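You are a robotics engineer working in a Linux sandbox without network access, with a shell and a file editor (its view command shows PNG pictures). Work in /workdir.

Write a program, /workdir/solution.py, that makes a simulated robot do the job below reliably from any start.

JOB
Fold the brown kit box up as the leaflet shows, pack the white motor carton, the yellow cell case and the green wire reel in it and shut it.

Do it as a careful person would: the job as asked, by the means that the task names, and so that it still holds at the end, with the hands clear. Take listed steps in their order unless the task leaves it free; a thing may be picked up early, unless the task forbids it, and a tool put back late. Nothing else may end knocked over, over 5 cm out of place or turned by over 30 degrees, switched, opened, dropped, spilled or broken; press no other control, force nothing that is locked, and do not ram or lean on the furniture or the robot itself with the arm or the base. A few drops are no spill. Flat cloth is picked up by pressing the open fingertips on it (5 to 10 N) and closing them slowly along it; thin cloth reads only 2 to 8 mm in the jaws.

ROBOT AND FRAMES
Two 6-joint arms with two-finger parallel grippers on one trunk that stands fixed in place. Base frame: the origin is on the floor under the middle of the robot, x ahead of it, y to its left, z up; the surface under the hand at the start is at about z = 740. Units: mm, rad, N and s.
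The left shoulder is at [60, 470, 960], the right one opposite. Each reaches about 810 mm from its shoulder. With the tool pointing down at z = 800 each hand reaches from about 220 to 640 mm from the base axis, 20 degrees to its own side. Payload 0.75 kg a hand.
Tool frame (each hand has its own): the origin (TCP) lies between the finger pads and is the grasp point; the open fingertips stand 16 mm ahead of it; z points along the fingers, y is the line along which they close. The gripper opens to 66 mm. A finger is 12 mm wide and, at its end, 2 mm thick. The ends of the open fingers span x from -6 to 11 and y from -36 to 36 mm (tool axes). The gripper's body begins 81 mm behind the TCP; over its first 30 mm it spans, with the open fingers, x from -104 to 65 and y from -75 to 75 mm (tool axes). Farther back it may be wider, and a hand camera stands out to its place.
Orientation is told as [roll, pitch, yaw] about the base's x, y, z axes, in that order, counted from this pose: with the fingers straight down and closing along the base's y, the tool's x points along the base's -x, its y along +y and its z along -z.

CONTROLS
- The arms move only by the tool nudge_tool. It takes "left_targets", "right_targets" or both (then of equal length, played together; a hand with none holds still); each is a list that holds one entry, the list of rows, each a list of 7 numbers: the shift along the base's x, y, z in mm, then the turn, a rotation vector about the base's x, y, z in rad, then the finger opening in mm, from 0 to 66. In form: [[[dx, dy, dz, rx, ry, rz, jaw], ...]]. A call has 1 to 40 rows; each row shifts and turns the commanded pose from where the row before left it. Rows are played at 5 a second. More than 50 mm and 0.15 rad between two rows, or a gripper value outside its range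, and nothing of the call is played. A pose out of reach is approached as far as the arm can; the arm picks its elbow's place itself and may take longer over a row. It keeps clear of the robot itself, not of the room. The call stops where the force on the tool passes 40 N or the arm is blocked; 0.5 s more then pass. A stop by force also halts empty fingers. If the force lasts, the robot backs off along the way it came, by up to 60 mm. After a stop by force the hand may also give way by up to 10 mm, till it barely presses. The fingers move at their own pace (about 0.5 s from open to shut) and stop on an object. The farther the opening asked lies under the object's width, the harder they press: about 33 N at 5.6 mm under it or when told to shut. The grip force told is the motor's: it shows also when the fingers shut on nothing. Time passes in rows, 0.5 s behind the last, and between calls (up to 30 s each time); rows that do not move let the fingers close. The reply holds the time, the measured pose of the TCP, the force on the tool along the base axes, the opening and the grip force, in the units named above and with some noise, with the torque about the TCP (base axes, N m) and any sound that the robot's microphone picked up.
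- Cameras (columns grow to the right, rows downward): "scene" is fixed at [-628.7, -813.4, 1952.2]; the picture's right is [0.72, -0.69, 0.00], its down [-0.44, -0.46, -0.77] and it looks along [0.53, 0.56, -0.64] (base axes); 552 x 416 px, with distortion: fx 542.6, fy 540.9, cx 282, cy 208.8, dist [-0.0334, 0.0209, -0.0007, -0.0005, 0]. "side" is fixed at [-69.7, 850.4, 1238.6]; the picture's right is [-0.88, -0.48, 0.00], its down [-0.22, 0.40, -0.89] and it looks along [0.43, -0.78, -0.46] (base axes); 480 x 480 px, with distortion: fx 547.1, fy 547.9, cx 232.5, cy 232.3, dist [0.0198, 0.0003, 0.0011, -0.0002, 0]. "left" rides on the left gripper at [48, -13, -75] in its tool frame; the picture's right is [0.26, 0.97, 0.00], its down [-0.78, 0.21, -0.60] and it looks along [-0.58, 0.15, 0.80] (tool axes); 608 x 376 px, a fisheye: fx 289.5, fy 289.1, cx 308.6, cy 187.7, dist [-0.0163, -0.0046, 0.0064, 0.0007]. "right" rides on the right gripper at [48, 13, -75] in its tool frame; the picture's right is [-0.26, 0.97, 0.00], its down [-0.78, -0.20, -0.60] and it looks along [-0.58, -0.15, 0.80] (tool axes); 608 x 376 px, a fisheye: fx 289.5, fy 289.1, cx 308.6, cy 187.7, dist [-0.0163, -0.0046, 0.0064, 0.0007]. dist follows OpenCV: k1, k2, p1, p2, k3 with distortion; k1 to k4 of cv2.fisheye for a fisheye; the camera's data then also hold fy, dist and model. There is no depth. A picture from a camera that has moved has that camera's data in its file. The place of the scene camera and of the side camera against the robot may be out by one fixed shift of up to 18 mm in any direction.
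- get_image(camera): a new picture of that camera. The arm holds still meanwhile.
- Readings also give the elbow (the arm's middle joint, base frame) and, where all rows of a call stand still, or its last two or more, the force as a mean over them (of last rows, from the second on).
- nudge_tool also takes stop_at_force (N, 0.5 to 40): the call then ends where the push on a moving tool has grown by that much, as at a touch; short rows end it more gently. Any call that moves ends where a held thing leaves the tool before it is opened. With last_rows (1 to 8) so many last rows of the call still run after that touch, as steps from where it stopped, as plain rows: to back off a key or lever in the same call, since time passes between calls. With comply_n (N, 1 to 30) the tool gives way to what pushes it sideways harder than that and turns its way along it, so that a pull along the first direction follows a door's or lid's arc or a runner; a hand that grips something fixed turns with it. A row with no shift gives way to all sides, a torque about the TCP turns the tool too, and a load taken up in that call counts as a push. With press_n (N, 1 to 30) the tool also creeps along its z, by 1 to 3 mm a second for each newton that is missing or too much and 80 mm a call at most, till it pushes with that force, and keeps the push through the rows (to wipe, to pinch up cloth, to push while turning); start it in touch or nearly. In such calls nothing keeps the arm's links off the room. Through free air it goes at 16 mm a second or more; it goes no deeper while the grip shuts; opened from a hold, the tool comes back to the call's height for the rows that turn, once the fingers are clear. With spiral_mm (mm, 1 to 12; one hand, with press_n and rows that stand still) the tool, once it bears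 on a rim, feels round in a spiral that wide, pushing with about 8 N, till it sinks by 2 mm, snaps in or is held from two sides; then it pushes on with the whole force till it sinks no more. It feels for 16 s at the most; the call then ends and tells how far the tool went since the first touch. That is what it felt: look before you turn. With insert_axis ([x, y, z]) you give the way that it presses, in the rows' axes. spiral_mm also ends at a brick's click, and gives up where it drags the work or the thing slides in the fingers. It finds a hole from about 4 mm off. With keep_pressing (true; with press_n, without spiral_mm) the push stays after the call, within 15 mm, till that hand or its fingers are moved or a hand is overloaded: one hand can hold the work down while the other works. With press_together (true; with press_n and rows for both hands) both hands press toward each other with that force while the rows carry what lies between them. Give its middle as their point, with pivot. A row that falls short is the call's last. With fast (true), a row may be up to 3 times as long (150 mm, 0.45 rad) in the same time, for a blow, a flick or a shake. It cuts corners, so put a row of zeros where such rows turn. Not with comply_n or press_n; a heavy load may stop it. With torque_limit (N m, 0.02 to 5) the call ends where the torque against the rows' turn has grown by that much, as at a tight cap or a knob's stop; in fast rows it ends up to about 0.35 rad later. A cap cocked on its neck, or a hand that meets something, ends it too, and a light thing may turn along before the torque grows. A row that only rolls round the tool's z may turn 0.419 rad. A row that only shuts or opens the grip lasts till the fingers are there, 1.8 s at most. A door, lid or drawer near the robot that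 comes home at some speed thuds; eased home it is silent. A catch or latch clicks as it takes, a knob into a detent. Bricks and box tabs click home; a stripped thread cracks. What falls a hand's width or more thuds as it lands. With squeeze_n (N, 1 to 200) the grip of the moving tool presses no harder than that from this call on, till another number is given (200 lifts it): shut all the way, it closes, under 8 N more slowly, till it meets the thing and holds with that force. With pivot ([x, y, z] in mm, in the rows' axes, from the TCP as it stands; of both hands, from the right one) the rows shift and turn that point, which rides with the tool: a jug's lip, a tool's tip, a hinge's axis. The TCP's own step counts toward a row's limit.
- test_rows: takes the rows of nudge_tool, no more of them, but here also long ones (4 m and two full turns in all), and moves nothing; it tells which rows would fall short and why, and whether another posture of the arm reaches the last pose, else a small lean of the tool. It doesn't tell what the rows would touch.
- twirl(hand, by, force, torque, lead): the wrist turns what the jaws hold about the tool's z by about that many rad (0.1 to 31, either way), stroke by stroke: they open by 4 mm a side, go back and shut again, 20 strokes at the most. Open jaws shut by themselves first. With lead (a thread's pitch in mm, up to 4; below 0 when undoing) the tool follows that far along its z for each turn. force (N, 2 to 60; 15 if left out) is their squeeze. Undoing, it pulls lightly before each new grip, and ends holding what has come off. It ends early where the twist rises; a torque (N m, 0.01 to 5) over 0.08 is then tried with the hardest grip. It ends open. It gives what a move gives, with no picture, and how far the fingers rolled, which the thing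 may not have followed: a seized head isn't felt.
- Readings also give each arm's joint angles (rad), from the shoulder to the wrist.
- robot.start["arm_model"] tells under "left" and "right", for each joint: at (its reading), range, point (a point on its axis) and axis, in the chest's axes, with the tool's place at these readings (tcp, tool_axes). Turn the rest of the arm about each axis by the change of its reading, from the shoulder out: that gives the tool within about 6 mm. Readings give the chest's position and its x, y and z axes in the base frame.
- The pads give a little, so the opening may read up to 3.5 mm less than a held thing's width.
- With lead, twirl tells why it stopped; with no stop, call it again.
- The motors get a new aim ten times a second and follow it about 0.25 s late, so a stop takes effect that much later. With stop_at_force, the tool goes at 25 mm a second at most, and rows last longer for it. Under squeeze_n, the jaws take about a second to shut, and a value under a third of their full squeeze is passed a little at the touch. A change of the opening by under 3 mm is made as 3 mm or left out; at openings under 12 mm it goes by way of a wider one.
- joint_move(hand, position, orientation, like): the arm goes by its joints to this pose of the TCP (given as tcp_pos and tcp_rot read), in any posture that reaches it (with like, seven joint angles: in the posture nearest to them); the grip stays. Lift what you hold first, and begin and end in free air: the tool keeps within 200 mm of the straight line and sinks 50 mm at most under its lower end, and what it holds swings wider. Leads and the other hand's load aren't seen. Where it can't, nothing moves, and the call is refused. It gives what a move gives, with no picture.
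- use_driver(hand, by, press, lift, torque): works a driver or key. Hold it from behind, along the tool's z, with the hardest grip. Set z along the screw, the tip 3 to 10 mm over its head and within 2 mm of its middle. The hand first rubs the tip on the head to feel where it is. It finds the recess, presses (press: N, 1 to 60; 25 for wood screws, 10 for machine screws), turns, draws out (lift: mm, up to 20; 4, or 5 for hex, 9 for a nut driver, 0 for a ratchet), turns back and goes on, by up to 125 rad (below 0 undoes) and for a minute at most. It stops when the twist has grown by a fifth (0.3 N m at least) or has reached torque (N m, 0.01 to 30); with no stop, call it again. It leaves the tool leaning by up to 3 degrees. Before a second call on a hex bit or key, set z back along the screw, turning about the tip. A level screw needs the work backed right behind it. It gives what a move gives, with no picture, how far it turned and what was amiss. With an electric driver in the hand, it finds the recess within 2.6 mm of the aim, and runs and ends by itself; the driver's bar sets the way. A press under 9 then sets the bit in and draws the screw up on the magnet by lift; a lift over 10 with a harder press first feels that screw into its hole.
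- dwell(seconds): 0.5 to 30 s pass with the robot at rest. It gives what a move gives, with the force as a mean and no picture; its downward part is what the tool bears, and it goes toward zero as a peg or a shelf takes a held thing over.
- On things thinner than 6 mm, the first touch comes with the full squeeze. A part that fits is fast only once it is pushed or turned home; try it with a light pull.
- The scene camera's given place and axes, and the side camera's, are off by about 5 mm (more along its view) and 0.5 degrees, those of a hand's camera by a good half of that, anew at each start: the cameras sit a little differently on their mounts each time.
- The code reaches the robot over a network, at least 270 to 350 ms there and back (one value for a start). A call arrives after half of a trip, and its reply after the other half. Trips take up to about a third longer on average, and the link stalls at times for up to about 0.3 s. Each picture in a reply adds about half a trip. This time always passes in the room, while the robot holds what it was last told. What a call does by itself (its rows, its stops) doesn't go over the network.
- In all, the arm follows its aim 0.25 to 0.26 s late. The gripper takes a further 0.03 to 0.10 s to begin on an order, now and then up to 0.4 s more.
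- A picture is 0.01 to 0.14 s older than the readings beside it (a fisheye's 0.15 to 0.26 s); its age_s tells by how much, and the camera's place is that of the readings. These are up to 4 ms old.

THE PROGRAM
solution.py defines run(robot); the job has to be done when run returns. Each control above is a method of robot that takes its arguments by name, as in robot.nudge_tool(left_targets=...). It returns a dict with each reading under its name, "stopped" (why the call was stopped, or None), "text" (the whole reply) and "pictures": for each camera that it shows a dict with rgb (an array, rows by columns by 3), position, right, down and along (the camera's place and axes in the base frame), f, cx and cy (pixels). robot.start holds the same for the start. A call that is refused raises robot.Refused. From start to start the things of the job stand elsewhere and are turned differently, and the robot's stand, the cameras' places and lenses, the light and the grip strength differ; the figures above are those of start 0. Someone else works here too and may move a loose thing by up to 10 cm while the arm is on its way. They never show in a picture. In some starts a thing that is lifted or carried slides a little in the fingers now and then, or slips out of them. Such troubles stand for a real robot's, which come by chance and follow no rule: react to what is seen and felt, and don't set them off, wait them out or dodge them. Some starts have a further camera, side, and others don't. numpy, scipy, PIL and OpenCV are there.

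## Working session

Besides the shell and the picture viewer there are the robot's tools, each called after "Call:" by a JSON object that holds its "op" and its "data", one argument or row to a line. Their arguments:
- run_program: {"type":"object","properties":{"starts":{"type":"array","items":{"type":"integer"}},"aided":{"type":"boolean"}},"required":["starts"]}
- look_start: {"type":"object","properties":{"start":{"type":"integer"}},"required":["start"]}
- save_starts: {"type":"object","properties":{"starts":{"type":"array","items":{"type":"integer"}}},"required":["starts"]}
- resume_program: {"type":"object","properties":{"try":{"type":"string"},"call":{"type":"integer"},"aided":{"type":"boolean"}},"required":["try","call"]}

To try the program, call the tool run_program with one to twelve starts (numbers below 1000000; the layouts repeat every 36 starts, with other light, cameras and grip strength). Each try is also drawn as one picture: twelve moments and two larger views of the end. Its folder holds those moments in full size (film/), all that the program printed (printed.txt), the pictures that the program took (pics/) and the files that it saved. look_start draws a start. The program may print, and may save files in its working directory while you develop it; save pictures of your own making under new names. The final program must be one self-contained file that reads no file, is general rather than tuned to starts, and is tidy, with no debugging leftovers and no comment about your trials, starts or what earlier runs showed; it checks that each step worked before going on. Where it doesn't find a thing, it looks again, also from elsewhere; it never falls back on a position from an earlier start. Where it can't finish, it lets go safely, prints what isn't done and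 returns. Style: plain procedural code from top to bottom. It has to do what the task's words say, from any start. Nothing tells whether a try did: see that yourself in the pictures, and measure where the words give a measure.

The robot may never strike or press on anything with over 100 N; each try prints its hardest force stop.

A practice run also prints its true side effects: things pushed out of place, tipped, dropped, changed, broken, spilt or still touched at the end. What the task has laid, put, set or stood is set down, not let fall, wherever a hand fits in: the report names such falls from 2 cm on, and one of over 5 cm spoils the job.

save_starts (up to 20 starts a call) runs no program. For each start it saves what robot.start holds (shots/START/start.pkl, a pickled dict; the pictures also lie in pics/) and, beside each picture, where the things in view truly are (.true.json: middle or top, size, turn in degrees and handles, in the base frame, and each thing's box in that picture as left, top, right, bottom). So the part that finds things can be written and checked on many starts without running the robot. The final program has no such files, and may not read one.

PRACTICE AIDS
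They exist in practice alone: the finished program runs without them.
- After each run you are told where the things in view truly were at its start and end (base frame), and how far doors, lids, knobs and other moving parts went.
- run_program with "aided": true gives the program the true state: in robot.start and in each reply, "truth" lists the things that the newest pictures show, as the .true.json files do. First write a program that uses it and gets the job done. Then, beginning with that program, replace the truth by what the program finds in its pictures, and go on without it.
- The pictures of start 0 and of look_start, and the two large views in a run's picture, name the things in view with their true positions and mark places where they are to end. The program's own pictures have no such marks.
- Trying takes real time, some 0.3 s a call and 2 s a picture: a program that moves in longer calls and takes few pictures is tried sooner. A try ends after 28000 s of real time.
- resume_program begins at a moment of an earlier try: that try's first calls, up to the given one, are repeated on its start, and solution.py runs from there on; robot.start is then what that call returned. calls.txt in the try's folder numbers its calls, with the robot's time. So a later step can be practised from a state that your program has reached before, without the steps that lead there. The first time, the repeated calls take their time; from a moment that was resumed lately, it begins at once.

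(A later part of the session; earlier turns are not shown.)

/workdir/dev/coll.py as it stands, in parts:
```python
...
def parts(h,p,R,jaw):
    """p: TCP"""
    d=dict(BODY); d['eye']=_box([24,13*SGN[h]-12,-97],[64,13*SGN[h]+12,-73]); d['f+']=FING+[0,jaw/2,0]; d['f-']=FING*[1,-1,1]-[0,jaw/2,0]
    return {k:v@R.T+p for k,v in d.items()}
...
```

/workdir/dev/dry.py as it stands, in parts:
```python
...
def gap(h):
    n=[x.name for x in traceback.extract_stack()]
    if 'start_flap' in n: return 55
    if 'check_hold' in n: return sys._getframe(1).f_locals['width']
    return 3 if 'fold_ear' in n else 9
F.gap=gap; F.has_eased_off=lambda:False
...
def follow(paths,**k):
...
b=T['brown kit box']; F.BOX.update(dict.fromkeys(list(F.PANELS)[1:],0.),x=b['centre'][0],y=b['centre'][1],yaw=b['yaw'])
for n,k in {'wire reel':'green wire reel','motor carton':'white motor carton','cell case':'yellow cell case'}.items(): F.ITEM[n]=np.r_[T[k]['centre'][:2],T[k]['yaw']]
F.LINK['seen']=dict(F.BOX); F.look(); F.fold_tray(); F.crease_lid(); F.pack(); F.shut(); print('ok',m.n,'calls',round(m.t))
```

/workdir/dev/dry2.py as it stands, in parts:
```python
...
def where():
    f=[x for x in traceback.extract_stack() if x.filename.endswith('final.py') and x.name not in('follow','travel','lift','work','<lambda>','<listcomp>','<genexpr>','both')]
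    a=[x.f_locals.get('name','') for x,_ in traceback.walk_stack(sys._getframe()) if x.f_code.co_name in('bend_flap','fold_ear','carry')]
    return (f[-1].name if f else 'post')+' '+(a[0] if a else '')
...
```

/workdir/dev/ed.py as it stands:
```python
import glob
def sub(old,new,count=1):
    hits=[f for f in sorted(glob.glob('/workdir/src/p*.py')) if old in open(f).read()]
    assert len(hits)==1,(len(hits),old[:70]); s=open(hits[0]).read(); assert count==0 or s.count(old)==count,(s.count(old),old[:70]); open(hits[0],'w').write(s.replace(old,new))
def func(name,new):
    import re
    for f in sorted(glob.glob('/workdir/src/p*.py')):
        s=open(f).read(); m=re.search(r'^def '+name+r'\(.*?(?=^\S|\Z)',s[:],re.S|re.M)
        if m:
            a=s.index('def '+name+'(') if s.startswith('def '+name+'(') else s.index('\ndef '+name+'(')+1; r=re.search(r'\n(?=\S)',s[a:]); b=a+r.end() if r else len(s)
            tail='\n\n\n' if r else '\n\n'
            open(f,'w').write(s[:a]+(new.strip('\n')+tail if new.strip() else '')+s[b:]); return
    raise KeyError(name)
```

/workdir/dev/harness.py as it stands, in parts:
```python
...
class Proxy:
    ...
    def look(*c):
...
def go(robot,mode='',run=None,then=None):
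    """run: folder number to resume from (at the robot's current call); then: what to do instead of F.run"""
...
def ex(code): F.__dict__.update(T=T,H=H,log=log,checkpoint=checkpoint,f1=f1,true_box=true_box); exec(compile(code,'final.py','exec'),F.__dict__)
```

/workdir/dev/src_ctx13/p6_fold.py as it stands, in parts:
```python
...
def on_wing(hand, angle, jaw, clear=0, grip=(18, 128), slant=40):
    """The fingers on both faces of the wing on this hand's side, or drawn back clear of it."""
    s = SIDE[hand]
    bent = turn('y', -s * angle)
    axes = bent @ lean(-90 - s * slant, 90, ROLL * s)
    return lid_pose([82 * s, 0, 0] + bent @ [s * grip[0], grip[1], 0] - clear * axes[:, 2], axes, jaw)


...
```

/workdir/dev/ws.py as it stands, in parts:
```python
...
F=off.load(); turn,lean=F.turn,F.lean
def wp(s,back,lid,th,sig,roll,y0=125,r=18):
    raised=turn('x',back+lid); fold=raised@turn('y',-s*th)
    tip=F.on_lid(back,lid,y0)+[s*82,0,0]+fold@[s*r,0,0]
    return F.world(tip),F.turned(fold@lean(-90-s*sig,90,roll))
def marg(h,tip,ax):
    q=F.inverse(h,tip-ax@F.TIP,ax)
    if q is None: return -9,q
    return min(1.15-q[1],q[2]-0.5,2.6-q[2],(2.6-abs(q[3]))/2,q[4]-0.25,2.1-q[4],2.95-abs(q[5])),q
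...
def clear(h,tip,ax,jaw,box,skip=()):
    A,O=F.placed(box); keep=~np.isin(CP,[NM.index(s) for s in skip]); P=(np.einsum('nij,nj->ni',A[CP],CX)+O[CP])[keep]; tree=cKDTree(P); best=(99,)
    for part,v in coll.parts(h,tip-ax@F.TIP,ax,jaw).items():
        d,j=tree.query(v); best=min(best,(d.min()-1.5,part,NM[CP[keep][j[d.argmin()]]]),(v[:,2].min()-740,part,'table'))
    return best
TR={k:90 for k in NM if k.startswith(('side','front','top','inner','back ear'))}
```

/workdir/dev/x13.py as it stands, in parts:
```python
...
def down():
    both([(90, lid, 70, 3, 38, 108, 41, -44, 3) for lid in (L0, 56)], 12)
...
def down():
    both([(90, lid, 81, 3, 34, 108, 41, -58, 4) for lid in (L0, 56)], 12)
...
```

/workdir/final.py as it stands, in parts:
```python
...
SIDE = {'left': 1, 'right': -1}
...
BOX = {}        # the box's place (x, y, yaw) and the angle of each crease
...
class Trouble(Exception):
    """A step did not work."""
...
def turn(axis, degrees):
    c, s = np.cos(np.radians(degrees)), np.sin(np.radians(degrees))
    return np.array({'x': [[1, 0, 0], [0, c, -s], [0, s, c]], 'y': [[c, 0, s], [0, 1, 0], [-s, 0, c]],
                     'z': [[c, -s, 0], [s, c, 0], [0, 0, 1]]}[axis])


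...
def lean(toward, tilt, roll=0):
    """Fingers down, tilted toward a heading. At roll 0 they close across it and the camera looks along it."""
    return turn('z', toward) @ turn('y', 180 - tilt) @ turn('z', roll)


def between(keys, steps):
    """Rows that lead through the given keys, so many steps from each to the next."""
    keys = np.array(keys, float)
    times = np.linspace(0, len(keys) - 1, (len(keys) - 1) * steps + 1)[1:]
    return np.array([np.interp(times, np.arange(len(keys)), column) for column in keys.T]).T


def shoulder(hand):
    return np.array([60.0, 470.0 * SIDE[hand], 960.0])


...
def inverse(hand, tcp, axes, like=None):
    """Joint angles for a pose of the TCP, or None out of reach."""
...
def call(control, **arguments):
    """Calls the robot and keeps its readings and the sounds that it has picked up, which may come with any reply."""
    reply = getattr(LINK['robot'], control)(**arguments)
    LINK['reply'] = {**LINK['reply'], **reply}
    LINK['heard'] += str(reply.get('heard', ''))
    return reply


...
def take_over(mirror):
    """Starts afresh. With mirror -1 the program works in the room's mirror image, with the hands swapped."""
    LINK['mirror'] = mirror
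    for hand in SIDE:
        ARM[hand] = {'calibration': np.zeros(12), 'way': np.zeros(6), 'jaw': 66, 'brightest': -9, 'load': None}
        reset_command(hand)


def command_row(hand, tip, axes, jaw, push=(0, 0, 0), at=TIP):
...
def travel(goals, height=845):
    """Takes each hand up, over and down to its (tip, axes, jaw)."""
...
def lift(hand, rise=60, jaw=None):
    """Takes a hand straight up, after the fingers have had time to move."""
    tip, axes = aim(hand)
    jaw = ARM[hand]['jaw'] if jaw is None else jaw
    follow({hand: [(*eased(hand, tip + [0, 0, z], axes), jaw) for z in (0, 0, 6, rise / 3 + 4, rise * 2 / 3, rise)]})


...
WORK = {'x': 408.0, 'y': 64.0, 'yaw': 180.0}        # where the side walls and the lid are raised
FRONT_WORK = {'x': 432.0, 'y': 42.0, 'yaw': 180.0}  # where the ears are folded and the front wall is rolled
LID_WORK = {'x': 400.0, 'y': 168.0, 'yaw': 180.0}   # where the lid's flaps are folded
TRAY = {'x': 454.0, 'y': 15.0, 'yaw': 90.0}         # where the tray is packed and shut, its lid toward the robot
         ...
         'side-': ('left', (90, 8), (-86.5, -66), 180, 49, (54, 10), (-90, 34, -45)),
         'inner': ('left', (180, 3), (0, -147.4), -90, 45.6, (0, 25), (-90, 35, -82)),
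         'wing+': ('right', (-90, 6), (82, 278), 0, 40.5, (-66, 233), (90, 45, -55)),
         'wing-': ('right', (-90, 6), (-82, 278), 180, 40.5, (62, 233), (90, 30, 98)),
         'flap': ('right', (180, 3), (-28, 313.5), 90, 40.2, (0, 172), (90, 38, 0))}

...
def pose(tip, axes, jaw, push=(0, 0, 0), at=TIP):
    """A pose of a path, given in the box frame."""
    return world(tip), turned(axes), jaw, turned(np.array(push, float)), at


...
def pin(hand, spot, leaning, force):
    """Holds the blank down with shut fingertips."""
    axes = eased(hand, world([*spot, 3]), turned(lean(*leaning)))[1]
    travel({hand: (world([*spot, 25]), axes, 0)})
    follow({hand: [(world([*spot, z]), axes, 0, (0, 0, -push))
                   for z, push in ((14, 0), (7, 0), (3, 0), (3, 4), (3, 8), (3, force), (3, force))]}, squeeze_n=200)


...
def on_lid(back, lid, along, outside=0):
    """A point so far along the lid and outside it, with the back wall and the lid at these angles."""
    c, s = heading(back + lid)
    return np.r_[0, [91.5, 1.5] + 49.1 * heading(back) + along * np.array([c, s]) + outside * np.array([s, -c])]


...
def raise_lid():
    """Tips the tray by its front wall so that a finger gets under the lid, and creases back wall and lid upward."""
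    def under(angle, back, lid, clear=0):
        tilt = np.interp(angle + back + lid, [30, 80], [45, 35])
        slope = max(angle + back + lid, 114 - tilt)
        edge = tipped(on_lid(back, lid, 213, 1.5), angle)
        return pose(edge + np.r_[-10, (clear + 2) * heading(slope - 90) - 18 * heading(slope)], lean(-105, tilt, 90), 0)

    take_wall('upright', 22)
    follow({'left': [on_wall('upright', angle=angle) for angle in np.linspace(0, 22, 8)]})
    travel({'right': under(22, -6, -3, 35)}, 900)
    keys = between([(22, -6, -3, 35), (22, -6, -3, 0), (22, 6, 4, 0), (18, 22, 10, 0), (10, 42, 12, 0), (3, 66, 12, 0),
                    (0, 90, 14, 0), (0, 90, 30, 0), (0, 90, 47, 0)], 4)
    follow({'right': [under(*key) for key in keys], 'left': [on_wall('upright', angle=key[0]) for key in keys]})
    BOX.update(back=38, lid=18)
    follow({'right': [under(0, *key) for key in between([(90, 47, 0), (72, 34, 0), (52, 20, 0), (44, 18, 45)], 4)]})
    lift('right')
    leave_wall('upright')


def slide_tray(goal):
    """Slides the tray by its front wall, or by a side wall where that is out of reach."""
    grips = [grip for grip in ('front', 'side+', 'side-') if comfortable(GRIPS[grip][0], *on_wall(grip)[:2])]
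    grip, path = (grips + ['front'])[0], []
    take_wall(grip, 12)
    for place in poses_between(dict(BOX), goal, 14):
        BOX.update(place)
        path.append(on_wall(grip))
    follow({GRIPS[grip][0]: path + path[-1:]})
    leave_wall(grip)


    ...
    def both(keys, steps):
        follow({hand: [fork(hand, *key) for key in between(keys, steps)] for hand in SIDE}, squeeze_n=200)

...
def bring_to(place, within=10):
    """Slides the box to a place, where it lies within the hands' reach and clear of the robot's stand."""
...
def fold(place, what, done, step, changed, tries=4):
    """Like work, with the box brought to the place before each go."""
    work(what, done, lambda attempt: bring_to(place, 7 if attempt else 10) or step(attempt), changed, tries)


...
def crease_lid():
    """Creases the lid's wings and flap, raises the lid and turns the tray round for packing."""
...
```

```bash
cd /workdir/dev; cat > /tmp/e.py <<'E'
from ed import *
sub("""LID_WORK = {'x': 400.0, 'y': 168.0, 'yaw': 180.0}   # where the lid's flaps are folded""",
    """LID_WORK = {'x': 440.0, 'y': 15.0, 'yaw': 150.0}    # where the raised lid's flap and wings are folded""")
sub("""(0, 25), (-90, 35, -82)),
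         'wing+': ('right', (-90, 6), (82, 278), 0, 40.5, (-66, 233), (90, 45, -55)),
         'wing-': ('right', (-90, 6), (-82, 278), 180, 40.5, (62, 233), (90, 30, 98)),
         'flap': ('right', (180, 3), (-28, 313.5), 90, 40.2, (0, 172), (90, 38, 0))}""","""(0, 25), (-90, 35, -82))}""")
sub("(0, 90, 14, 0), (0, 90, 30, 0), (0, 90, 47, 0)], 4)","(0, 90, 14, 0), (0, 90, 28, 0), (0, 90, 41, 0)], 4)")
sub("BOX.update(back=38, lid=18)","BOX.update(back=38, lid=15)")
sub("[(90, 47, 0), (72, 34, 0), (52, 20, 0), (44, 18, 45)]","[(90, 41, 0), (72, 30, 0), (52, 18, 0), (44, 16, 45)]")
sub('''def slide_tray(goal):''','''def on_wing(name, angle, radius, jaw, along=88, slant=60, roll=-90):
    """The jaws round a wing of the raised lid that stands at this angle, the fingertips so far from its crease."""
    s = 1 if name[-1] == '+' else -1
    folded = turn('x', BOX['back'] + BOX['lid']) @ turn('y', -s * angle)
    tip = on_lid(BOX['back'], BOX['lid'], along) + [82 * s, 0, 0] + folded @ [s * radius, 0, 0]
    return pose(tip, folded @ lean(-90 - s * slant, 90, s * roll), jaw)


def fold_lid_flap():
    """The left hand holds the raised lid; a right fingertip pushes its flap round till the jaws can shut on both."""
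    def holding(radius, jaw):
        return on_wing('wing+', 0, radius, jaw, 137, 85, 90)

    def pushing(out, front, jaw):
        """The front fingertip so far beyond the crease and before the lid."""
        raised = turn('x', BOX['back'] + BOX['lid'])
        tip = on_lid(BOX['back'], BOX['lid'], 173 + out, jaw / 2 - front) + [5, 0, 0]
        return pose(tip, raised @ lean(-80, 90, 90), jaw)

    travel({'left': holding(62, 66)}, 1000)
    keys = (40, 66), (15, 66), (-16, 66), (-16, 40), *[(-16, 0)] * 5
    follow({'left': [holding(*key) for key in keys]}, squeeze_n=200)
    if not 1 < gap('left') < 8:
        raise Trouble('the lid is not between the fingers')
    keys = [(62, -16, 0), (27, -16, 0), (27, -4, 0), (26, 8, 14), (22, 19, 28), (12, 27, 42), (0, 30, 42),
            (-13, 29, 42), (-25, 28, 40), (-32, 29, 34), (-34, 18, 20), (-34, 4, 0)]
    travel({'right': pushing(*keys[0])}, 1020)
    follow({'right': [pushing(*key) for key in between(keys, 3)] + [pushing(*keys[-1])] * 4}, squeeze_n=15)
    call('dwell', seconds=2)
    if 4 < gap('right') < 16:
        BOX['flap'] = 98
    keys = (-34, 4, 0), (-34, 22, 26), (-30, 32, 40), (-12, 34, 46), (10, 34, 46), (35, 34, 46), (62, 34, 46)
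    follow({'right': [pushing(*key) for key in between(keys, 3)]}, squeeze_n=200)
    follow({'left': [holding(*key) for key in ((-16, 20), (-16, 40), (-16, 50), (10, 50), (40, 50), (66, 50))]})
    lift('left', 120)


def fold_wing(name, peak):
    """Pinches a wing of the raised lid from its edge and turns it in, while the other hand holds the tray down."""
    first = np.clip(BOX[name], 0, 70)
    pin('left', (0, -45), (100, 14, -90), 10)
    travel({'right': on_wing(name, first, 64, 66)}, 1020)
    keys = (48, 66), (32, 66), (18, 66), (18, 40), *[(18, 0)] * 5
    follow({'right': [on_wing(name, first, *key) for key in keys]}, squeeze_n=200)
    if not 1 < gap('right') < 8:
        raise Trouble(f'the {name} panel is not between the fingers')
    follow({'right': [on_wing(name, angle, 18, 0) for angle in np.r_[np.linspace(first, peak, 36)[1:], peak]]})
    call('dwell', seconds=2)
    BOX[name] = 74
    follow({'right': [on_wing(name, angle, 18, 0) for angle in np.linspace(peak, 76, 14)[1:]]
            + [on_wing(name, 76, radius, 30) for radius in (18, 18, 30, 48, 70, 95)]})
    lift('left', 90)


def slide_tray(goal):''')
func('crease_lid','''
def fold_lid():
    """Raises the lid, folds its flap and wings in and turns the tray round for packing."""
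    fold(WORK, 'raising the lid', lambda: BOX['back'] > 28, lambda _: raise_lid(), ['back'])
    fold(LID_WORK, 'folding the flap', lambda: BOX['flap'] > 84, lambda _: fold_lid_flap(), ['back', 'flap'])
    for name in ('wing+', 'wing-'):
        fold(LID_WORK, f'folding the {name} panel', lambda: BOX[name] > 66,
             lambda attempt: fold_wing(name, 137 + 2 * attempt), ['back', name])
    bring_to(TRAY)
''')
sub("        crease_lid()\n","        fold_lid()\n")
E
PYTHONPATH=. python /tmp/e.py; sed -i 's/crease_lid/fold_lid/g' dry.py dry2.py; sed -i "s/3 if 'fold_ear' in n else 9/3 if {'fold_ear','fold_wing'}\&set(n) or 'fold_lid_flap' in n and h=='left' else 9/" dry.py dry2.py; sed -i "s/'bend_flap','fold_ear','carry'/'bend_flap','fold_ear','carry','fold_wing'/" dry2.py; sed -i 's/F.fold_tray(); F.fold_lid()/(F.BOX.update(F.WORK,**{k:90 for k in F.BOX if k.startswith(("side","front","top","inner","back ear"))}) if os.environ.get("L") else F.fold_tray()); F.fold_lid(); os.environ.get("L") and sys.exit()/' dry.py; L=1 python dry.py 2>&1 | cut -c1-190 | tail -40
```

```text
fold_lid_flap 1185 ['box 9 right rail flap']
fold_wing 1204 ['box 1 right eye flap']
fold_wing 1207 ['box 1 right eye flap']
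folding the wing- panel: the right hand cannot reach the place
let_go 1444 ['box 1 right eye flap']
```

```bash
cd /workdir; cat > /tmp/a.py <<'E'
import sys; sys.path.insert(0,'/workdir/dev')
from ws import *
F.BOX.update(x=440,y=15,yaw=150,back=39,lid=15,flap=100,**TR)
for s,roll in((-1,90),):
 n='wing'+'+-'[s<0]
 for sig in(55,62,70,78):
  for y0 in(58,68,78,88):
    out=[]
    for th in(100,120,130,137,142):
        c=clear('right',*wp(s,39,15,th,sig,roll,y0,18),3,{**F.BOX,n:th},[n]); out.append('%3.0f %-4s %-5s'%(c[0],c[1],c[2][:5]) if len(c)>1 else '')
    print(roll,sig,y0,'|'.join(out))
for pl in((440,15,150),(420,0,150),(420,0,142),(420,-20,140)):
 F.BOX.update(zip(('x','y','yaw'),pl)); print(pl)
 for s in(1,-1):
  for th,r in((0,64),(0,18),(40,64),(76,18),(76,70),(110,18),(140,18)):
    print('  ',s,th,r,marg('right',*wp(s,39,15,th,62,-90*s,68,r))[1])
E
python /tmp/a.py
```

```text
90 55 58  12 eye  flap |  2 eye  flap |  0 eye  flap |  1 eye  flap |  0 eye  flap 
90 55 68  11 eye  flap |  1 eye  flap | -0 eye  flap |  0 eye  flap | -1 eye  flap 
90 55 78  13 f+   lid  |  4 eye  flap |  1 eye  flap | -0 eye  flap | -0 eye  flap 
90 55 88  13 f+   lid  |  8 eye  flap |  0 eye  flap |  1 eye  flap |  0 eye  flap 
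90 62 58  13 f+   lid  | 10 f+   lid  |  8 eye  flap |  2 eye  flap |  1 rail lid  
90 62 68  13 f+   lid  |  6 eye  flap |  1 eye  flap | -1 eye  flap | -1 eye  flap 
90 62 78  13 f+   lid  |  9 eye  flap | -0 eye  flap |  1 eye  flap | -0 eye  flap 
90 62 88  13 f+   lid  | 10 f+   lid  |  3 eye  flap |  0 eye  flap |  0 eye  flap 
90 70 58  14 f+   lid  | 11 f+   lid  |  9 f+   lid  |  7 f+   lid  |  3 rail lid  
90 70 68  14 f+   lid  | 11 f+   lid  |  9 f+   lid  |  7 eye  flap |  3 rail lid  
90 70 78  14 f+   lid  | 11 f+   lid  |  5 eye  flap |  0 eye  flap | -0 eye  flap 
90 70 88  14 f+   lid  | 11 f+   lid  |  8 eye  flap | -1 eye  flap | -0 eye  flap 
90 78 58  15 f+   lid  | 11 f+   lid  |  9 f+   lid  |  8 f+   lid  |  4 rail lid  
90 78 68  15 f+   lid  | 12 f+   lid  |  9 f+   lid  |  8 f+   lid  |  4 rail lid  
90 78 78  15 f+   lid  | 11 f+   lid  |  9 f+   lid  |  8 f+   lid  |  4 rail lid  
90 78 88  15 f+   lid  | 11 f+   lid  |  9 f+   lid  |  4 eye  flap |  0 eye  flap 
(440, 15, 150)
   1 0 64 [ 1.63  0.79  1.61 -1.11  1.46 -0.02]
   1 0 18 [ 1.54  0.74  1.73 -1.18  1.38  0.01]
   1 40 64 [ 1.4   0.87  1.05 -0.61  1.71 -0.18]
   1 76 18 [ 1.13  0.84  1.04 -0.18  1.72 -0.07]
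   1 76 70 [ 1.15  1.06  0.51 -0.19  2.03 -0.11]
   1 110 18 [0.91 0.83 1.06 0.25 1.71 0.07]
   1 140 18 [0.72 0.79 1.28 0.62 1.57 0.12]
   -1 0 64 [0.21 1.14 0.85 0.97 1.85 0.27]
   -1 0 18 [0.27 1.01 1.13 0.98 1.72 0.17]
   -1 40 64 None
   -1 76 18 [ 0.67  1.06  0.61  0.05  1.96 -0.21]
   -1 76 70 None
   -1 110 18 [ 0.87  0.85  1.03 -0.38  1.63 -0.37]
   -1 140 18 [ 1.03  0.7   1.44 -0.78  1.32 -0.3 ]
(420, 0, 150)
   1 0 64 [ 1.68  0.76  1.68 -1.08  1.47  0.03]
   1 0 18 [ 1.59  0.71  1.8  -1.15  1.39  0.06]
   1 40 64 [ 1.44  0.8   1.18 -0.59  1.67 -0.12]
   1 76 18 [ 1.15  0.75  1.2  -0.17  1.65 -0.03]
   1 76 70 [ 1.17  0.9   0.82 -0.17  1.88 -0.06]
   1 110 18 [0.92 0.74 1.23 0.25 1.63 0.06]
   1 140 18 [0.73 0.71 1.43 0.63 1.51 0.08]
   -1 0 64 [0.19 1.05 1.05 0.94 1.8  0.17]
   -1 0 18 [0.25 0.93 1.29 0.96 1.69 0.09]
   -1 40 64 None
   -1 76 18 [ 0.67  0.91  0.9   0.04  1.82 -0.22]
   -1 76 70 None
   -1 110 18 [ 0.88  0.75  1.21 -0.37  1.55 -0.32]
   -1 140 18 [ 1.05  0.64  1.57 -0.78  1.29 -0.24]
(420, 0, 142)
   1 0 64 [ 1.66  0.9   1.38 -0.99  1.64 -0.07]
   1 0 18 [ 1.59  0.82  1.55 -1.03  1.54 -0.02]
   1 40 64 [ 1.43  0.98  0.85 -0.55  1.88 -0.11]
   1 76 18 [ 1.16  0.83  1.06 -0.1   1.74  0.1 ]
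   1 76 70 [ 1.17  1.05  0.53 -0.11  2.04  0.07]
   1 110 18 [0.94 0.75 1.22 0.32 1.59 0.2 ]
   1 140 18 [0.75 0.67 1.51 0.71 1.39 0.17]
   -1 0 64 [0.17 0.87 1.42 1.   1.61 0.06]
   -1 0 18 [0.24 0.8  1.58 1.05 1.52 0.01]
   -1 40 64 [0.41 0.95 0.9  0.55 1.85 0.11]
   -1 76 18 [ 0.67  0.82  1.08  0.11  1.72 -0.08]
   -1 76 70 [ 0.67  1.02  0.58  0.12  2.01 -0.05]
   -1 110 18 [ 0.9   0.75  1.22 -0.31  1.6  -0.19]
   -1 140 18 [ 1.08  0.67  1.5  -0.7   1.41 -0.16]
(420, -20, 140)
   1 0 64 [ 1.66  0.88  1.41 -0.96  1.65 -0.04]
   1 0 18 [ 1.59  0.8   1.58 -1.01  1.55  0.01]
   1 40 64 [ 1.42  0.93  0.94 -0.53  1.85 -0.06]
   1 76 18 [ 1.15  0.78  1.15 -0.09  1.69  0.12]
   1 76 70 [ 1.15  0.94  0.73 -0.1   1.95  0.1 ]
   1 110 18 [0.92 0.69 1.32 0.33 1.54 0.2 ]
   1 140 18 [0.73 0.62 1.6  0.72 1.36 0.15]
   -1 0 64 [0.12 0.83 1.52 0.99 1.59 0.01]
   -1 0 18 [ 0.2   0.76  1.67  1.04  1.5  -0.04]
   -1 40 64 [0.37 0.87 1.05 0.54 1.78 0.07]
   -1 76 18 [ 0.64  0.75  1.2   0.11  1.66 -0.08]
   -1 76 70 [ 0.64  0.9   0.81  0.12  1.9  -0.06]
   -1 110 18 [ 0.88  0.69  1.33 -0.3   1.55 -0.16]
   -1 140 18 [ 1.07  0.64  1.58 -0.69  1.39 -0.12]
```

```bash
cd /workdir; cat > /tmp/a.py <<'E'
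import sys; sys.path.insert(0,'/workdir/dev')
from ws import *
import itertools
def sc(h,poses):
    Q=[F.inverse(h,p[0]-p[1]@F.TIP,p[1]) for p in poses]
    far=max(np.linalg.norm(p[0]-p[1]@(F.TIP+[0,0,199.7])-F.shoulder(h)) for p in poses)
    if any(q is None for q in Q): return -9,far
    Q=np.array(Q)
    return min((1.19-Q[:,1]).min()*2,(2.7-Q[:,2]).min(),(2.9-np.abs(Q[:,3])).min(),Q[:,4].min()-0.1,(2.16-Q[:,4]).min(),(3.02-np.abs(Q[:,5])).min()),far
def plat(h,poses,jaw=66):
    v=np.concatenate([v for p in poses for v in coll.parts(h,p[0]-p[1]@F.TIP,p[1],jaw).values()])
    return (np.hypot(np.maximum(v[:,0]-178,0),np.maximum(v[:,2]-800,0))+np.minimum(0,np.maximum(v[:,0]-178,v[:,2]-800))).min()
for yaw in(135,143,150):
  for x,y in itertools.product((410,440,470),(-90,-60,-30)):
    F.BOX.update(x=x,y=y,yaw=yaw); out=[]
    for s in(1,-1):
        P=[wp(s,39,15,th,70,-90*s,64,r) for th,r in [(t,18) for t in range(0,141,20)]+[(0,64),(40,60),(76,56)]]
        out.append('%5.2f %3.0f'%sc('right',P)+' p%3.0f'%plat('right',P[:2]+P[8:9]))
    for sig in(70,85):
      P=[wp(1,39,15,0,sig,90,137,r) for r in(-16,64)]; out.append('%5.2f %3.0f'%sc('left',P)+' p%3.0f'%plat('left',P))
    P=[wp(-1,39,15,0,10,90,y0,-87) for y0 in(140,235)]; out.append('%5.2f %3.0f'%sc('right',P))
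    P=[wp(-1,39,15,0,10,-90,y0,-87) for y0 in(140,235)]; out.append('%5.2f %3.0f'%sc('right',P))
    print(yaw,x,y,' | '.join(out))
E
python /tmp/a.py
```

```text
135 410 -90  0.27 542 p-49 |  0.35 530 p161 |  0.42 552 p 47 |  0.46 523 p 26 |  0.05 214 |  0.05 214
135 410 -60  0.16 569 p-49 |  0.30 547 p161 |  0.63 522 p 47 |  0.62 493 p 26 |  0.12 227 |  0.12 227
135 410 -30 -0.02 599 p-49 |  0.24 564 p161 |  0.81 492 p 47 |  0.76 463 p 26 |  0.09 244 |  0.08 245
135 440 -90  0.26 556 p-49 |  0.26 556 p191 |  0.43 551 p 47 |  0.45 523 p 26 |  0.12 229 |  0.12 229
135 440 -60  0.14 582 p-49 |  0.20 571 p191 |  0.63 522 p 47 |  0.62 493 p 26 |  0.18 243 |  0.17 242
135 440 -30 -9.00 608 p-49 |  0.11 588 p191 |  0.81 492 p 47 |  0.74 464 p 26 |  0.13 262 |  0.13 262
135 470 -90  0.20 571 p-43 |  0.14 582 p221 |  0.41 553 p 47 |  0.44 525 p 26 |  0.20 249 |  0.20 247
135 470 -60  0.03 597 p-43 |  0.03 597 p221 |  0.62 523 p 47 |  0.61 496 p 26 |  0.23 264 |  0.22 263
135 470 -30 -9.00 623 p-43 | -9.00 613 p221 |  0.78 493 p 47 |  0.67 466 p 26 |  0.18 282 |  0.17 282
143 410 -90  0.38 522 p-49 |  0.20 555 p191 | -0.23 603 p 47 |  0.09 572 p 26 |  0.10 229 |  0.10 227
143 410 -60  0.29 549 p-49 |  0.18 566 p191 |  0.24 573 p 47 |  0.33 543 p 26 |  0.15 237 |  0.15 236
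143 410 -30  0.17 576 p-49 |  0.13 584 p191 |  0.49 543 p 47 |  0.51 513 p 26 |  0.20 251 |  0.20 249
143 440 -90  0.35 536 p-49 |  0.06 584 p221 | -0.22 603 p 47 |  0.09 573 p 26 |  0.19 249 |  0.09 247
143 440 -60  0.25 562 p-49 |  0.03 593 p221 |  0.24 573 p 47 |  0.33 543 p 26 |  0.23 257 |  0.19 255
143 440 -30  0.10 589 p-49 | -9.00 608 p221 |  0.49 543 p 47 |  0.51 513 p 26 |  0.27 272 |  0.27 271
143 470 -90  0.30 551 p-46 | -9.00 613 p251 | -0.28 604 p 47 |  0.07 575 p 26 |  0.29 271 |  0.06 268
143 470 -60  0.19 577 p-46 | -9.00 621 p251 |  0.22 575 p 47 |  0.31 545 p 26 |  0.31 282 |  0.16 279
143 470 -30 -0.02 603 p-46 | -9.00 632 p251 |  0.48 545 p 47 |  0.50 515 p 26 |  0.35 296 |  0.26 294
150 410 -90  0.45 505 p-49 |  0.01 587 p218 | -9.00 647 p 47 | -9.00 616 p 26 |  0.19 255 | -0.06 251
150 410 -60  0.37 532 p-49 | -0.04 597 p218 | -9.00 617 p 47 | -0.06 586 p 26 |  0.23 259 |  0.02 256
150 410 -30  0.27 559 p-49 | -9.00 608 p218 |  0.07 587 p 47 |  0.23 556 p 26 |  0.27 268 |  0.11 265
150 440 -90  0.42 519 p-49 | -9.00 616 p248 | -9.00 648 p 47 | -9.00 616 p 26 |  0.29 277 | -0.08 274
150 440 -60  0.33 545 p-49 | -9.00 625 p248 | -9.00 618 p 47 | -0.06 586 p 26 |  0.32 281 |  0.00 278
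150 440 -30  0.22 571 p-49 | -9.00 636 p248 |  0.07 588 p 47 |  0.23 557 p 26 |  0.35 292 |  0.09 289
150 470 -90  0.39 534 p-46 | -9.00 645 p278 | -9.00 649 p 47 | -9.00 618 p 26 |  0.39 301 | -0.08 297
150 470 -60  0.29 559 p-46 | -9.00 654 p278 | -9.00 619 p 47 | -0.09 588 p 26 |  0.41 306 | -0.00 303
150 470 -30  0.16 585 p-46 | -9.00 664 p278 |  0.04 590 p 47 |  0.21 559 p 26 |  0.44 317 |  0.08 314
```

```bash
cd /workdir; cat > /tmp/b.py <<'E'
exec(open('/tmp/a.py').read().split('for yaw in')[0])
for yaw in(138,144,150):
  for x,y in itertools.product((410,435),(-40,-15,10)):
    F.BOX.update(x=x,y=y,yaw=yaw); out=[]
    for s,sig,y0 in((1,60,92),(-1,60,92),(-1,50,110)):
        P=[wp(s,39,15,th,sig,-90*s,y0,r) for th,r in [(t,18) for t in range(0,141,20)]+[(0,64),(40,60),(76,56)]]
        out.append('%5.2f %3.0f'%sc('right',P)+' p%3.0f'%plat('right',P[:2]+P[8:9]))
    for sig in(78,):
      P=[wp(1,39,15,0,sig,90,137,r) for r in(-16,64)]; out.append('%5.2f %3.0f'%sc('left',P)+' p%3.0f'%plat('left',P))
    for sl in(0,10,25):
      P=[wp(-1,39,15,0,sl,90,y0,-87) for y0 in(140,235)]; Q=np.array([marg('right',*p)[1] for p in P]); out.append('q3 %.2f q4 %.1f q5 %.2f q6 %.1f'%(Q[:,2].max(),Q[1,3],Q[:,4].min(),Q[1,5]))
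    print(yaw,x,y,' | '.join(out))
E
python /tmp/b.py
```

```text
138 410 -40  0.39 539 p -2 |  0.47 525 p164 |  0.67 487 p159 |  0.65 504 p 35 | q3 2.53 q4 -0.2 q5 0.21 q6 1.9 | q3 2.53 q4 0.4 q5 0.26 q6 1.2 | q3 2.52 q4 0.9 q5 0.62 q6 0.6
138 410 -15  0.30 562 p -2 |  0.43 539 p164 |  0.65 501 p159 |  0.78 479 p 35 | q3 2.47 q4 -0.3 q5 0.23 q6 2.0 | q3 2.49 q4 0.3 q5 0.23 q6 1.4 | q3 2.48 q4 0.9 q5 0.57 q6 0.7
138 410 10  0.19 585 p -2 |  0.38 554 p164 |  0.62 516 p159 |  0.84 454 p 35 | q3 2.41 q4 -0.3 q5 0.26 q6 2.1 | q3 2.43 q4 0.2 q5 0.21 q6 1.5 | q3 2.44 q4 0.9 q5 0.52 q6 0.7
138 435 -40  0.38 549 p -2 |  0.40 545 p188 |  0.63 507 p183 |  0.65 504 p 35 | q3 2.49 q4 -0.1 q5 0.19 q6 1.7 | q3 2.49 q4 0.5 q5 0.31 q6 1.1 | q3 2.45 q4 0.9 q5 0.66 q6 0.5
138 435 -15  0.29 572 p -2 |  0.35 559 p188 |  0.60 521 p183 |  0.78 479 p 35 | q3 2.44 q4 -0.2 q5 0.21 q6 1.8 | q3 2.44 q4 0.4 q5 0.27 q6 1.2 | q3 2.42 q4 0.9 q5 0.61 q6 0.6
138 435 10  0.15 594 p -2 |  0.30 573 p188 |  0.56 535 p183 |  0.82 454 p 35 | q3 2.38 q4 -0.2 q5 0.23 q6 1.9 | q3 2.39 q4 0.3 q5 0.25 q6 1.3 | q3 2.38 q4 0.9 q5 0.57 q6 0.7
144 410 -40  0.47 524 p -2 |  0.38 540 p187 |  0.58 503 p183 |  0.41 542 p 35 | q3 2.53 q4 0.2 q5 0.21 q6 1.3 | q3 2.50 q4 0.6 q5 0.41 q6 0.8 | q3 2.44 q4 0.9 q5 0.76 q6 0.4
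144 410 -15  0.40 546 p -2 |  0.36 554 p187 |  0.59 517 p183 |  0.57 517 p 35 | q3 2.48 q4 0.1 q5 0.19 q6 1.4 | q3 2.46 q4 0.6 q5 0.37 q6 0.9 | q3 2.41 q4 0.9 q5 0.71 q6 0.4
144 410 10  0.31 569 p -2 |  0.30 570 p187 |  0.56 532 p183 |  0.71 492 p 35 | q3 2.43 q4 -0.0 q5 0.20 q6 1.6 | q3 2.42 q4 0.5 q5 0.33 q6 1.0 | q3 2.38 q4 0.9 q5 0.67 q6 0.5
144 435 -40  0.44 534 p -2 |  0.30 560 p212 |  0.52 524 p208 |  0.41 542 p 35 | q3 2.48 q4 0.3 q5 0.23 q6 1.1 | q3 2.45 q4 0.6 q5 0.45 q6 0.7 | q3 2.37 q4 0.9 q5 0.80 q6 0.3
144 435 -15  0.37 556 p -2 |  0.28 574 p212 |  0.52 537 p208 |  0.57 517 p 35 | q3 2.43 q4 0.2 q5 0.21 q6 1.3 | q3 2.41 q4 0.6 q5 0.41 q6 0.8 | q3 2.34 q4 0.9 q5 0.75 q6 0.4
144 435 10  0.26 579 p -2 |  0.20 589 p212 |  0.50 551 p208 |  0.71 492 p 35 | q3 2.38 q4 0.1 q5 0.21 q6 1.4 | q3 2.37 q4 0.6 q5 0.37 q6 0.9 | q3 2.31 q4 0.9 q5 0.71 q6 0.5
150 410 -40  0.53 509 p -2 |  0.24 566 p211 |  0.47 530 p208 |  0.09 579 p 35 | q3 2.50 q4 0.5 q5 0.32 q6 0.8 | q3 2.44 q4 0.7 q5 0.56 q6 0.5 | q3 2.34 q4 0.8 q5 0.89 q6 0.2
150 410 -15  0.46 531 p -2 |  0.22 575 p211 |  0.46 538 p208 |  0.32 555 p 35 | q3 2.46 q4 0.4 q5 0.28 q6 0.9 | q3 2.41 q4 0.7 q5 0.51 q6 0.6 | q3 2.32 q4 0.9 q5 0.85 q6 0.3
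150 410 10  0.38 554 p -2 |  0.19 585 p211 |  0.45 548 p208 |  0.49 530 p 35 | q3 2.41 q4 0.3 q5 0.25 q6 1.0 | q3 2.37 q4 0.7 q5 0.47 q6 0.6 | q3 2.29 q4 0.9 q5 0.81 q6 0.3
150 435 -40  0.51 519 p -2 |  0.12 589 p236 |  0.39 553 p233 |  0.09 580 p 35 | q3 2.43 q4 0.5 q5 0.35 q6 0.7 | q3 2.37 q4 0.7 q5 0.59 q6 0.4 | q3 2.26 q4 0.8 q5 0.92 q6 0.2
150 435 -15  0.44 541 p -2 |  0.07 598 p236 |  0.38 561 p233 |  0.32 555 p 35 | q3 2.40 q4 0.5 q5 0.32 q6 0.8 | q3 2.34 q4 0.7 q5 0.55 q6 0.5 | q3 2.24 q4 0.8 q5 0.88 q6 0.3
150 435 10  0.35 563 p -2 | -9.00 607 p236 |  0.36 570 p233 |  0.49 530 p 35 | q3 2.36 q4 0.4 q5 0.29 q6 0.9 | q3 2.31 q4 0.7 q5 0.51 q6 0.6 | q3 2.21 q4 0.9 q5 0.84 q6 0.3
```

```bash
cd /workdir/dev; cat > /tmp/e.py <<'E'
from ed import *
sub("{'x': 440.0, 'y': 15.0, 'yaw': 150.0}    #","{'x': 425.0, 'y': -25.0, 'yaw': 143.0}   #")
sub("along=88, slant=60","along=97, slant=61")
sub("jaw, 137, 85, 90)","jaw, 137, 78, 90)")
sub("raised @ lean(-80, 90, 90), jaw)","raised @ lean(-68, 90, -90), jaw)")
sub("jaw / 2 - front) + [5, 0, 0]","jaw / 2 - front) + [10, 0, 0]")
sub("(18, 18, 30, 48, 70, 95)","(18, 18, 28, 42, 56)")
sub("""    lift('left', 90)


def slide""","""    for hand in SIDE:
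        lift(hand, 70)


def slide""")
func('fold_lid','''
def fold_lid():
    """Raises the lid, folds its wings and flap in and turns the tray round for packing."""
    def wing(name):
        fold(LID_WORK, f'folding the {name} panel', lambda: BOX[name] > 66,
             lambda attempt: fold_wing(name, 137 + 2 * attempt), ['back', name])

    fold(WORK, 'raising the lid', lambda: BOX['back'] > 28, lambda _: raise_lid(), ['back'])
    wing('wing-')
    fold(LID_WORK, 'folding the flap', lambda: BOX['flap'] > 84, lambda _: fold_lid_flap(), ['back', 'flap'])
    wing('wing+')
    bring_to(TRAY)
''')
E
PYTHONPATH=. python /tmp/e.py; python - <<'E'
import sys; sys.path.insert(0,'/workdir/dev')
from ws import *
print(np.allclose(lean(-68,90,-90),lean(-90+22,90,-1*90)), lean(-68,90,-90).round(2))
E
L=1 python dry.py 2>&1 | cut -c1-190 | tail -40; python dry2.py 30 fold_lid | cut -c1-150
```

```text
True [[-0.93  0.    0.37]
 [-0.37 -0.   -0.93]
 [-0.   -1.    0.  ]]
fold_lid_flap 1185 ['box 1 right eye flap']
fold_wing 1204 ['box 9 right body flap']
fold_lid_flap  l            platform  min 8 under 10: 4/30  under 0: 0 [ 0.  1. -1.]
fold_wing wing+ r           platform  min -26 under 10: 30/30  under 0: 30 [-0.   0.  -0.1]
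fold_lid_flap  r -5         ik        min -1 under 0: 6/30  under 0: 6 [-0.3 -1.   0.8]
```

```bash
cd /workdir/dev; cat > /tmp/e.py <<'E'
from ed import *
sub("raised @ lean(-68, 90, -90), jaw)","raised @ lean(-68, 90, 90), jaw)")
E
PYTHONPATH=. python /tmp/e.py; L=1 python dry.py 2>&1 | cut -c1-190 | tail -40; python dry2.py 30 fold_lid | cut -c1-150; cat > /workdir/solution.py <<'E'
import sys; sys.path.insert(0,'/workdir/dev')
import harness
harness.angles=lambda b,t=None:' '.join(f"{n}={b[n]:.0f}"+(f"/{t[n]:.0f}" if t else '') for n in ('back','lid','wing+','wing-','flap'))
def run(robot): harness.go(robot,'',('123',445),lambda: harness.ex('''
N=('back','lid','wing+','wing-','flap')
H['cam']='scene'
bring_to(LID_WORK)
H['split']=5
fold_wing('wing-',137)
H['split']=0
look('back','wing-')
H['split']=4
fold_lid_flap()
H['split']=0
look('back','flap')
H['split']=5
fold_wing('wing+',137)
H['split']=0
look('back','wing+')
'''))
E
```

```text
fold_lid_flap 1185 ['box 1 right rail flap']
fold_wing 1204 ['box 9 right body flap']
fold_lid_flap  l            platform  min 8 under 10: 4/30  under 0: 0 [ 0.  1. -1.]
fold_wing wing+ r           platform  min -26 under 10: 30/30  under 0: 30 [-0.   0.  -0.1]
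```

Call:
{"op": "resume_program", "data": {
  "try": "123_start13",
  "call": 445,
  "aided": true
}}

```text
start 13: the program ran to its end; ended at 968 s after 126 calls; force stops 0; side effects: kit box is still touched; picture: runs/126_start13/film.png
truly, at the start (base frame, mm): brown kit box middle [424.0, -4.0, 741.0], turned 172.0 degrees; white motor carton middle [397.0, 407.0, 755.0], turned -170.0 degrees; brown kit box inside top [424.0, -6.0, 743.0], turned 172.0 degrees; yellow cell case middle [402.0, -403.0, 751.0], turned 171.0 degrees; green wire reel middle [285.0, 298.0, 754.0], turned -109.0 degrees; brown kit box right back ear middle [299.0, -105.0, 741.0], turned to 0.0 degrees (shut 90.0, open 0.0); brown kit box back wall middle [409.0, -120.0, 741.0], turned to -0.0 degrees (shut 90.0, open 0.0); brown kit box right side middle [314.0, 10.0, 741.0], turned to 0.0 degrees (shut 90.0, open 0.0); brown kit box right lid wing middle [294.0, -220.0, 741.0], turned to 0.0 degrees (shut 90.0, open 0.0); brown kit box right front ear middle [330.0, 127.0, 741.0], turned to -0.0 degrees (shut 90.0, open 0.0); brown kit box lid middle [395.0, -230.0, 741.0], turned to 0.0 degrees (shut 90.0, open 0.0); brown kit box left back ear middle [519.0, -134.0, 741.0], turned to 0.0 degrees (shut 90.0, open 0.0); brown kit box left side middle [535.0, -19.0, 741.0], turned to 0.0 degrees (shut 90.0, open 0.0); brown kit box front wall middle [440.0, 111.0, 741.0], turned to -0.0 degrees (shut 90.0, open 0.0); brown kit box wall top middle [443.0, 139.0, 741.0], turned to -0.0 degrees (shut 90.0, open 0.0); brown kit box inner wall middle [447.0, 166.0, 741.0], turned to 0.0 degrees (shut 90.0, open 0.0)
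truly, at the end (base frame, mm): brown kit box middle [426.0, -14.0, 741.0], turned 144.0 degrees; white motor carton middle [397.0, 407.0, 755.0], turned -170.0 degrees; brown kit box inside top [425.0, -16.0, 743.0], turned 144.0 degrees; yellow cell case middle [410.0, -426.0, 751.0], turned -179.0 degrees; green wire reel middle [307.0, 465.0, 754.0], turned -79.0 degrees; brown kit box inner wall middle [475.0, 54.0, 767.0], turned to 93.7 degrees (shut 90.0, open 0.0); brown kit box front wall middle [479.0, 60.0, 766.0], turned to 89.4 degrees (shut 90.0, open 0.0); brown kit box wall top middle [478.0, 57.0, 791.0], turned to 85.4 degrees (shut 90.0, open 0.0); brown kit box right side middle [356.0, 36.0, 766.0], turned to 90.7 degrees (shut 90.0, open 0.0); brown kit box left side middle [495.0, -65.0, 766.0], turned to 91.4 degrees (shut 90.0, open 0.0); brown kit box left back ear middle [421.0, -121.0, 765.0], turned to 87.9 degrees (shut 90.0, open 0.0); brown kit box right back ear middle [326.0, -52.0, 766.0], turned to 87.6 degrees (shut 90.0, open 0.0); brown kit box back wall middle [360.0, -105.0, 755.0], turned to 33.2 degrees (shut 90.0, open 0.0); brown kit box lid flap middle [291.0, -201.0, 916.0], turned to 81.3 degrees (shut 90.0, open 0.0); brown kit box left lid wing middle [392.0, -207.0, 849.0], turned to 79.0 degrees (shut 90.0, open 0.0); box leaflet middle [679.0, 37.0, 873.0], turned -91.0 degrees
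truly, parts that move: brown kit box right back ear turns from 90 (shut) to 0 (open) degrees: 0 at the start, 0 to 87.8 on the way, 87.6 at the end; brown kit box back wall turns from 90 (shut) to 0 (open) degrees: -0 at the start, -0 to 40.3 on the way, 33.2 at the end; brown kit box right side turns from 90 (shut) to 0 (open) degrees: 0 at the start, 0 to 90.8 on the way, 90.7 at the end; brown kit box right lid wing turns from 90 (shut) to 0 (open) degrees: 0 at the start, 0 to 0.2 on the way, 0.2 at the end; brown kit box right front ear turns from 90 (shut) to 0 (open) degrees: -0 at the start, -0 to -0 on the way, -0 at the end; brown kit box lid turns from 90 (shut) to 0 (open) degrees: 0 at the start, 0 to 22.2 on the way, 17.3 at the end; brown kit box left back ear turns from 90 (shut) to 0 (open) degrees: 0 at the start, 0 to 88.2 on the way, 87.9 at the end; brown kit box left side turns from 90 (shut) to 0 (open) degrees: 0 at the start, 0 to 91.5 on the way, 91.4 at the end
trouble a pose is out of reach
```

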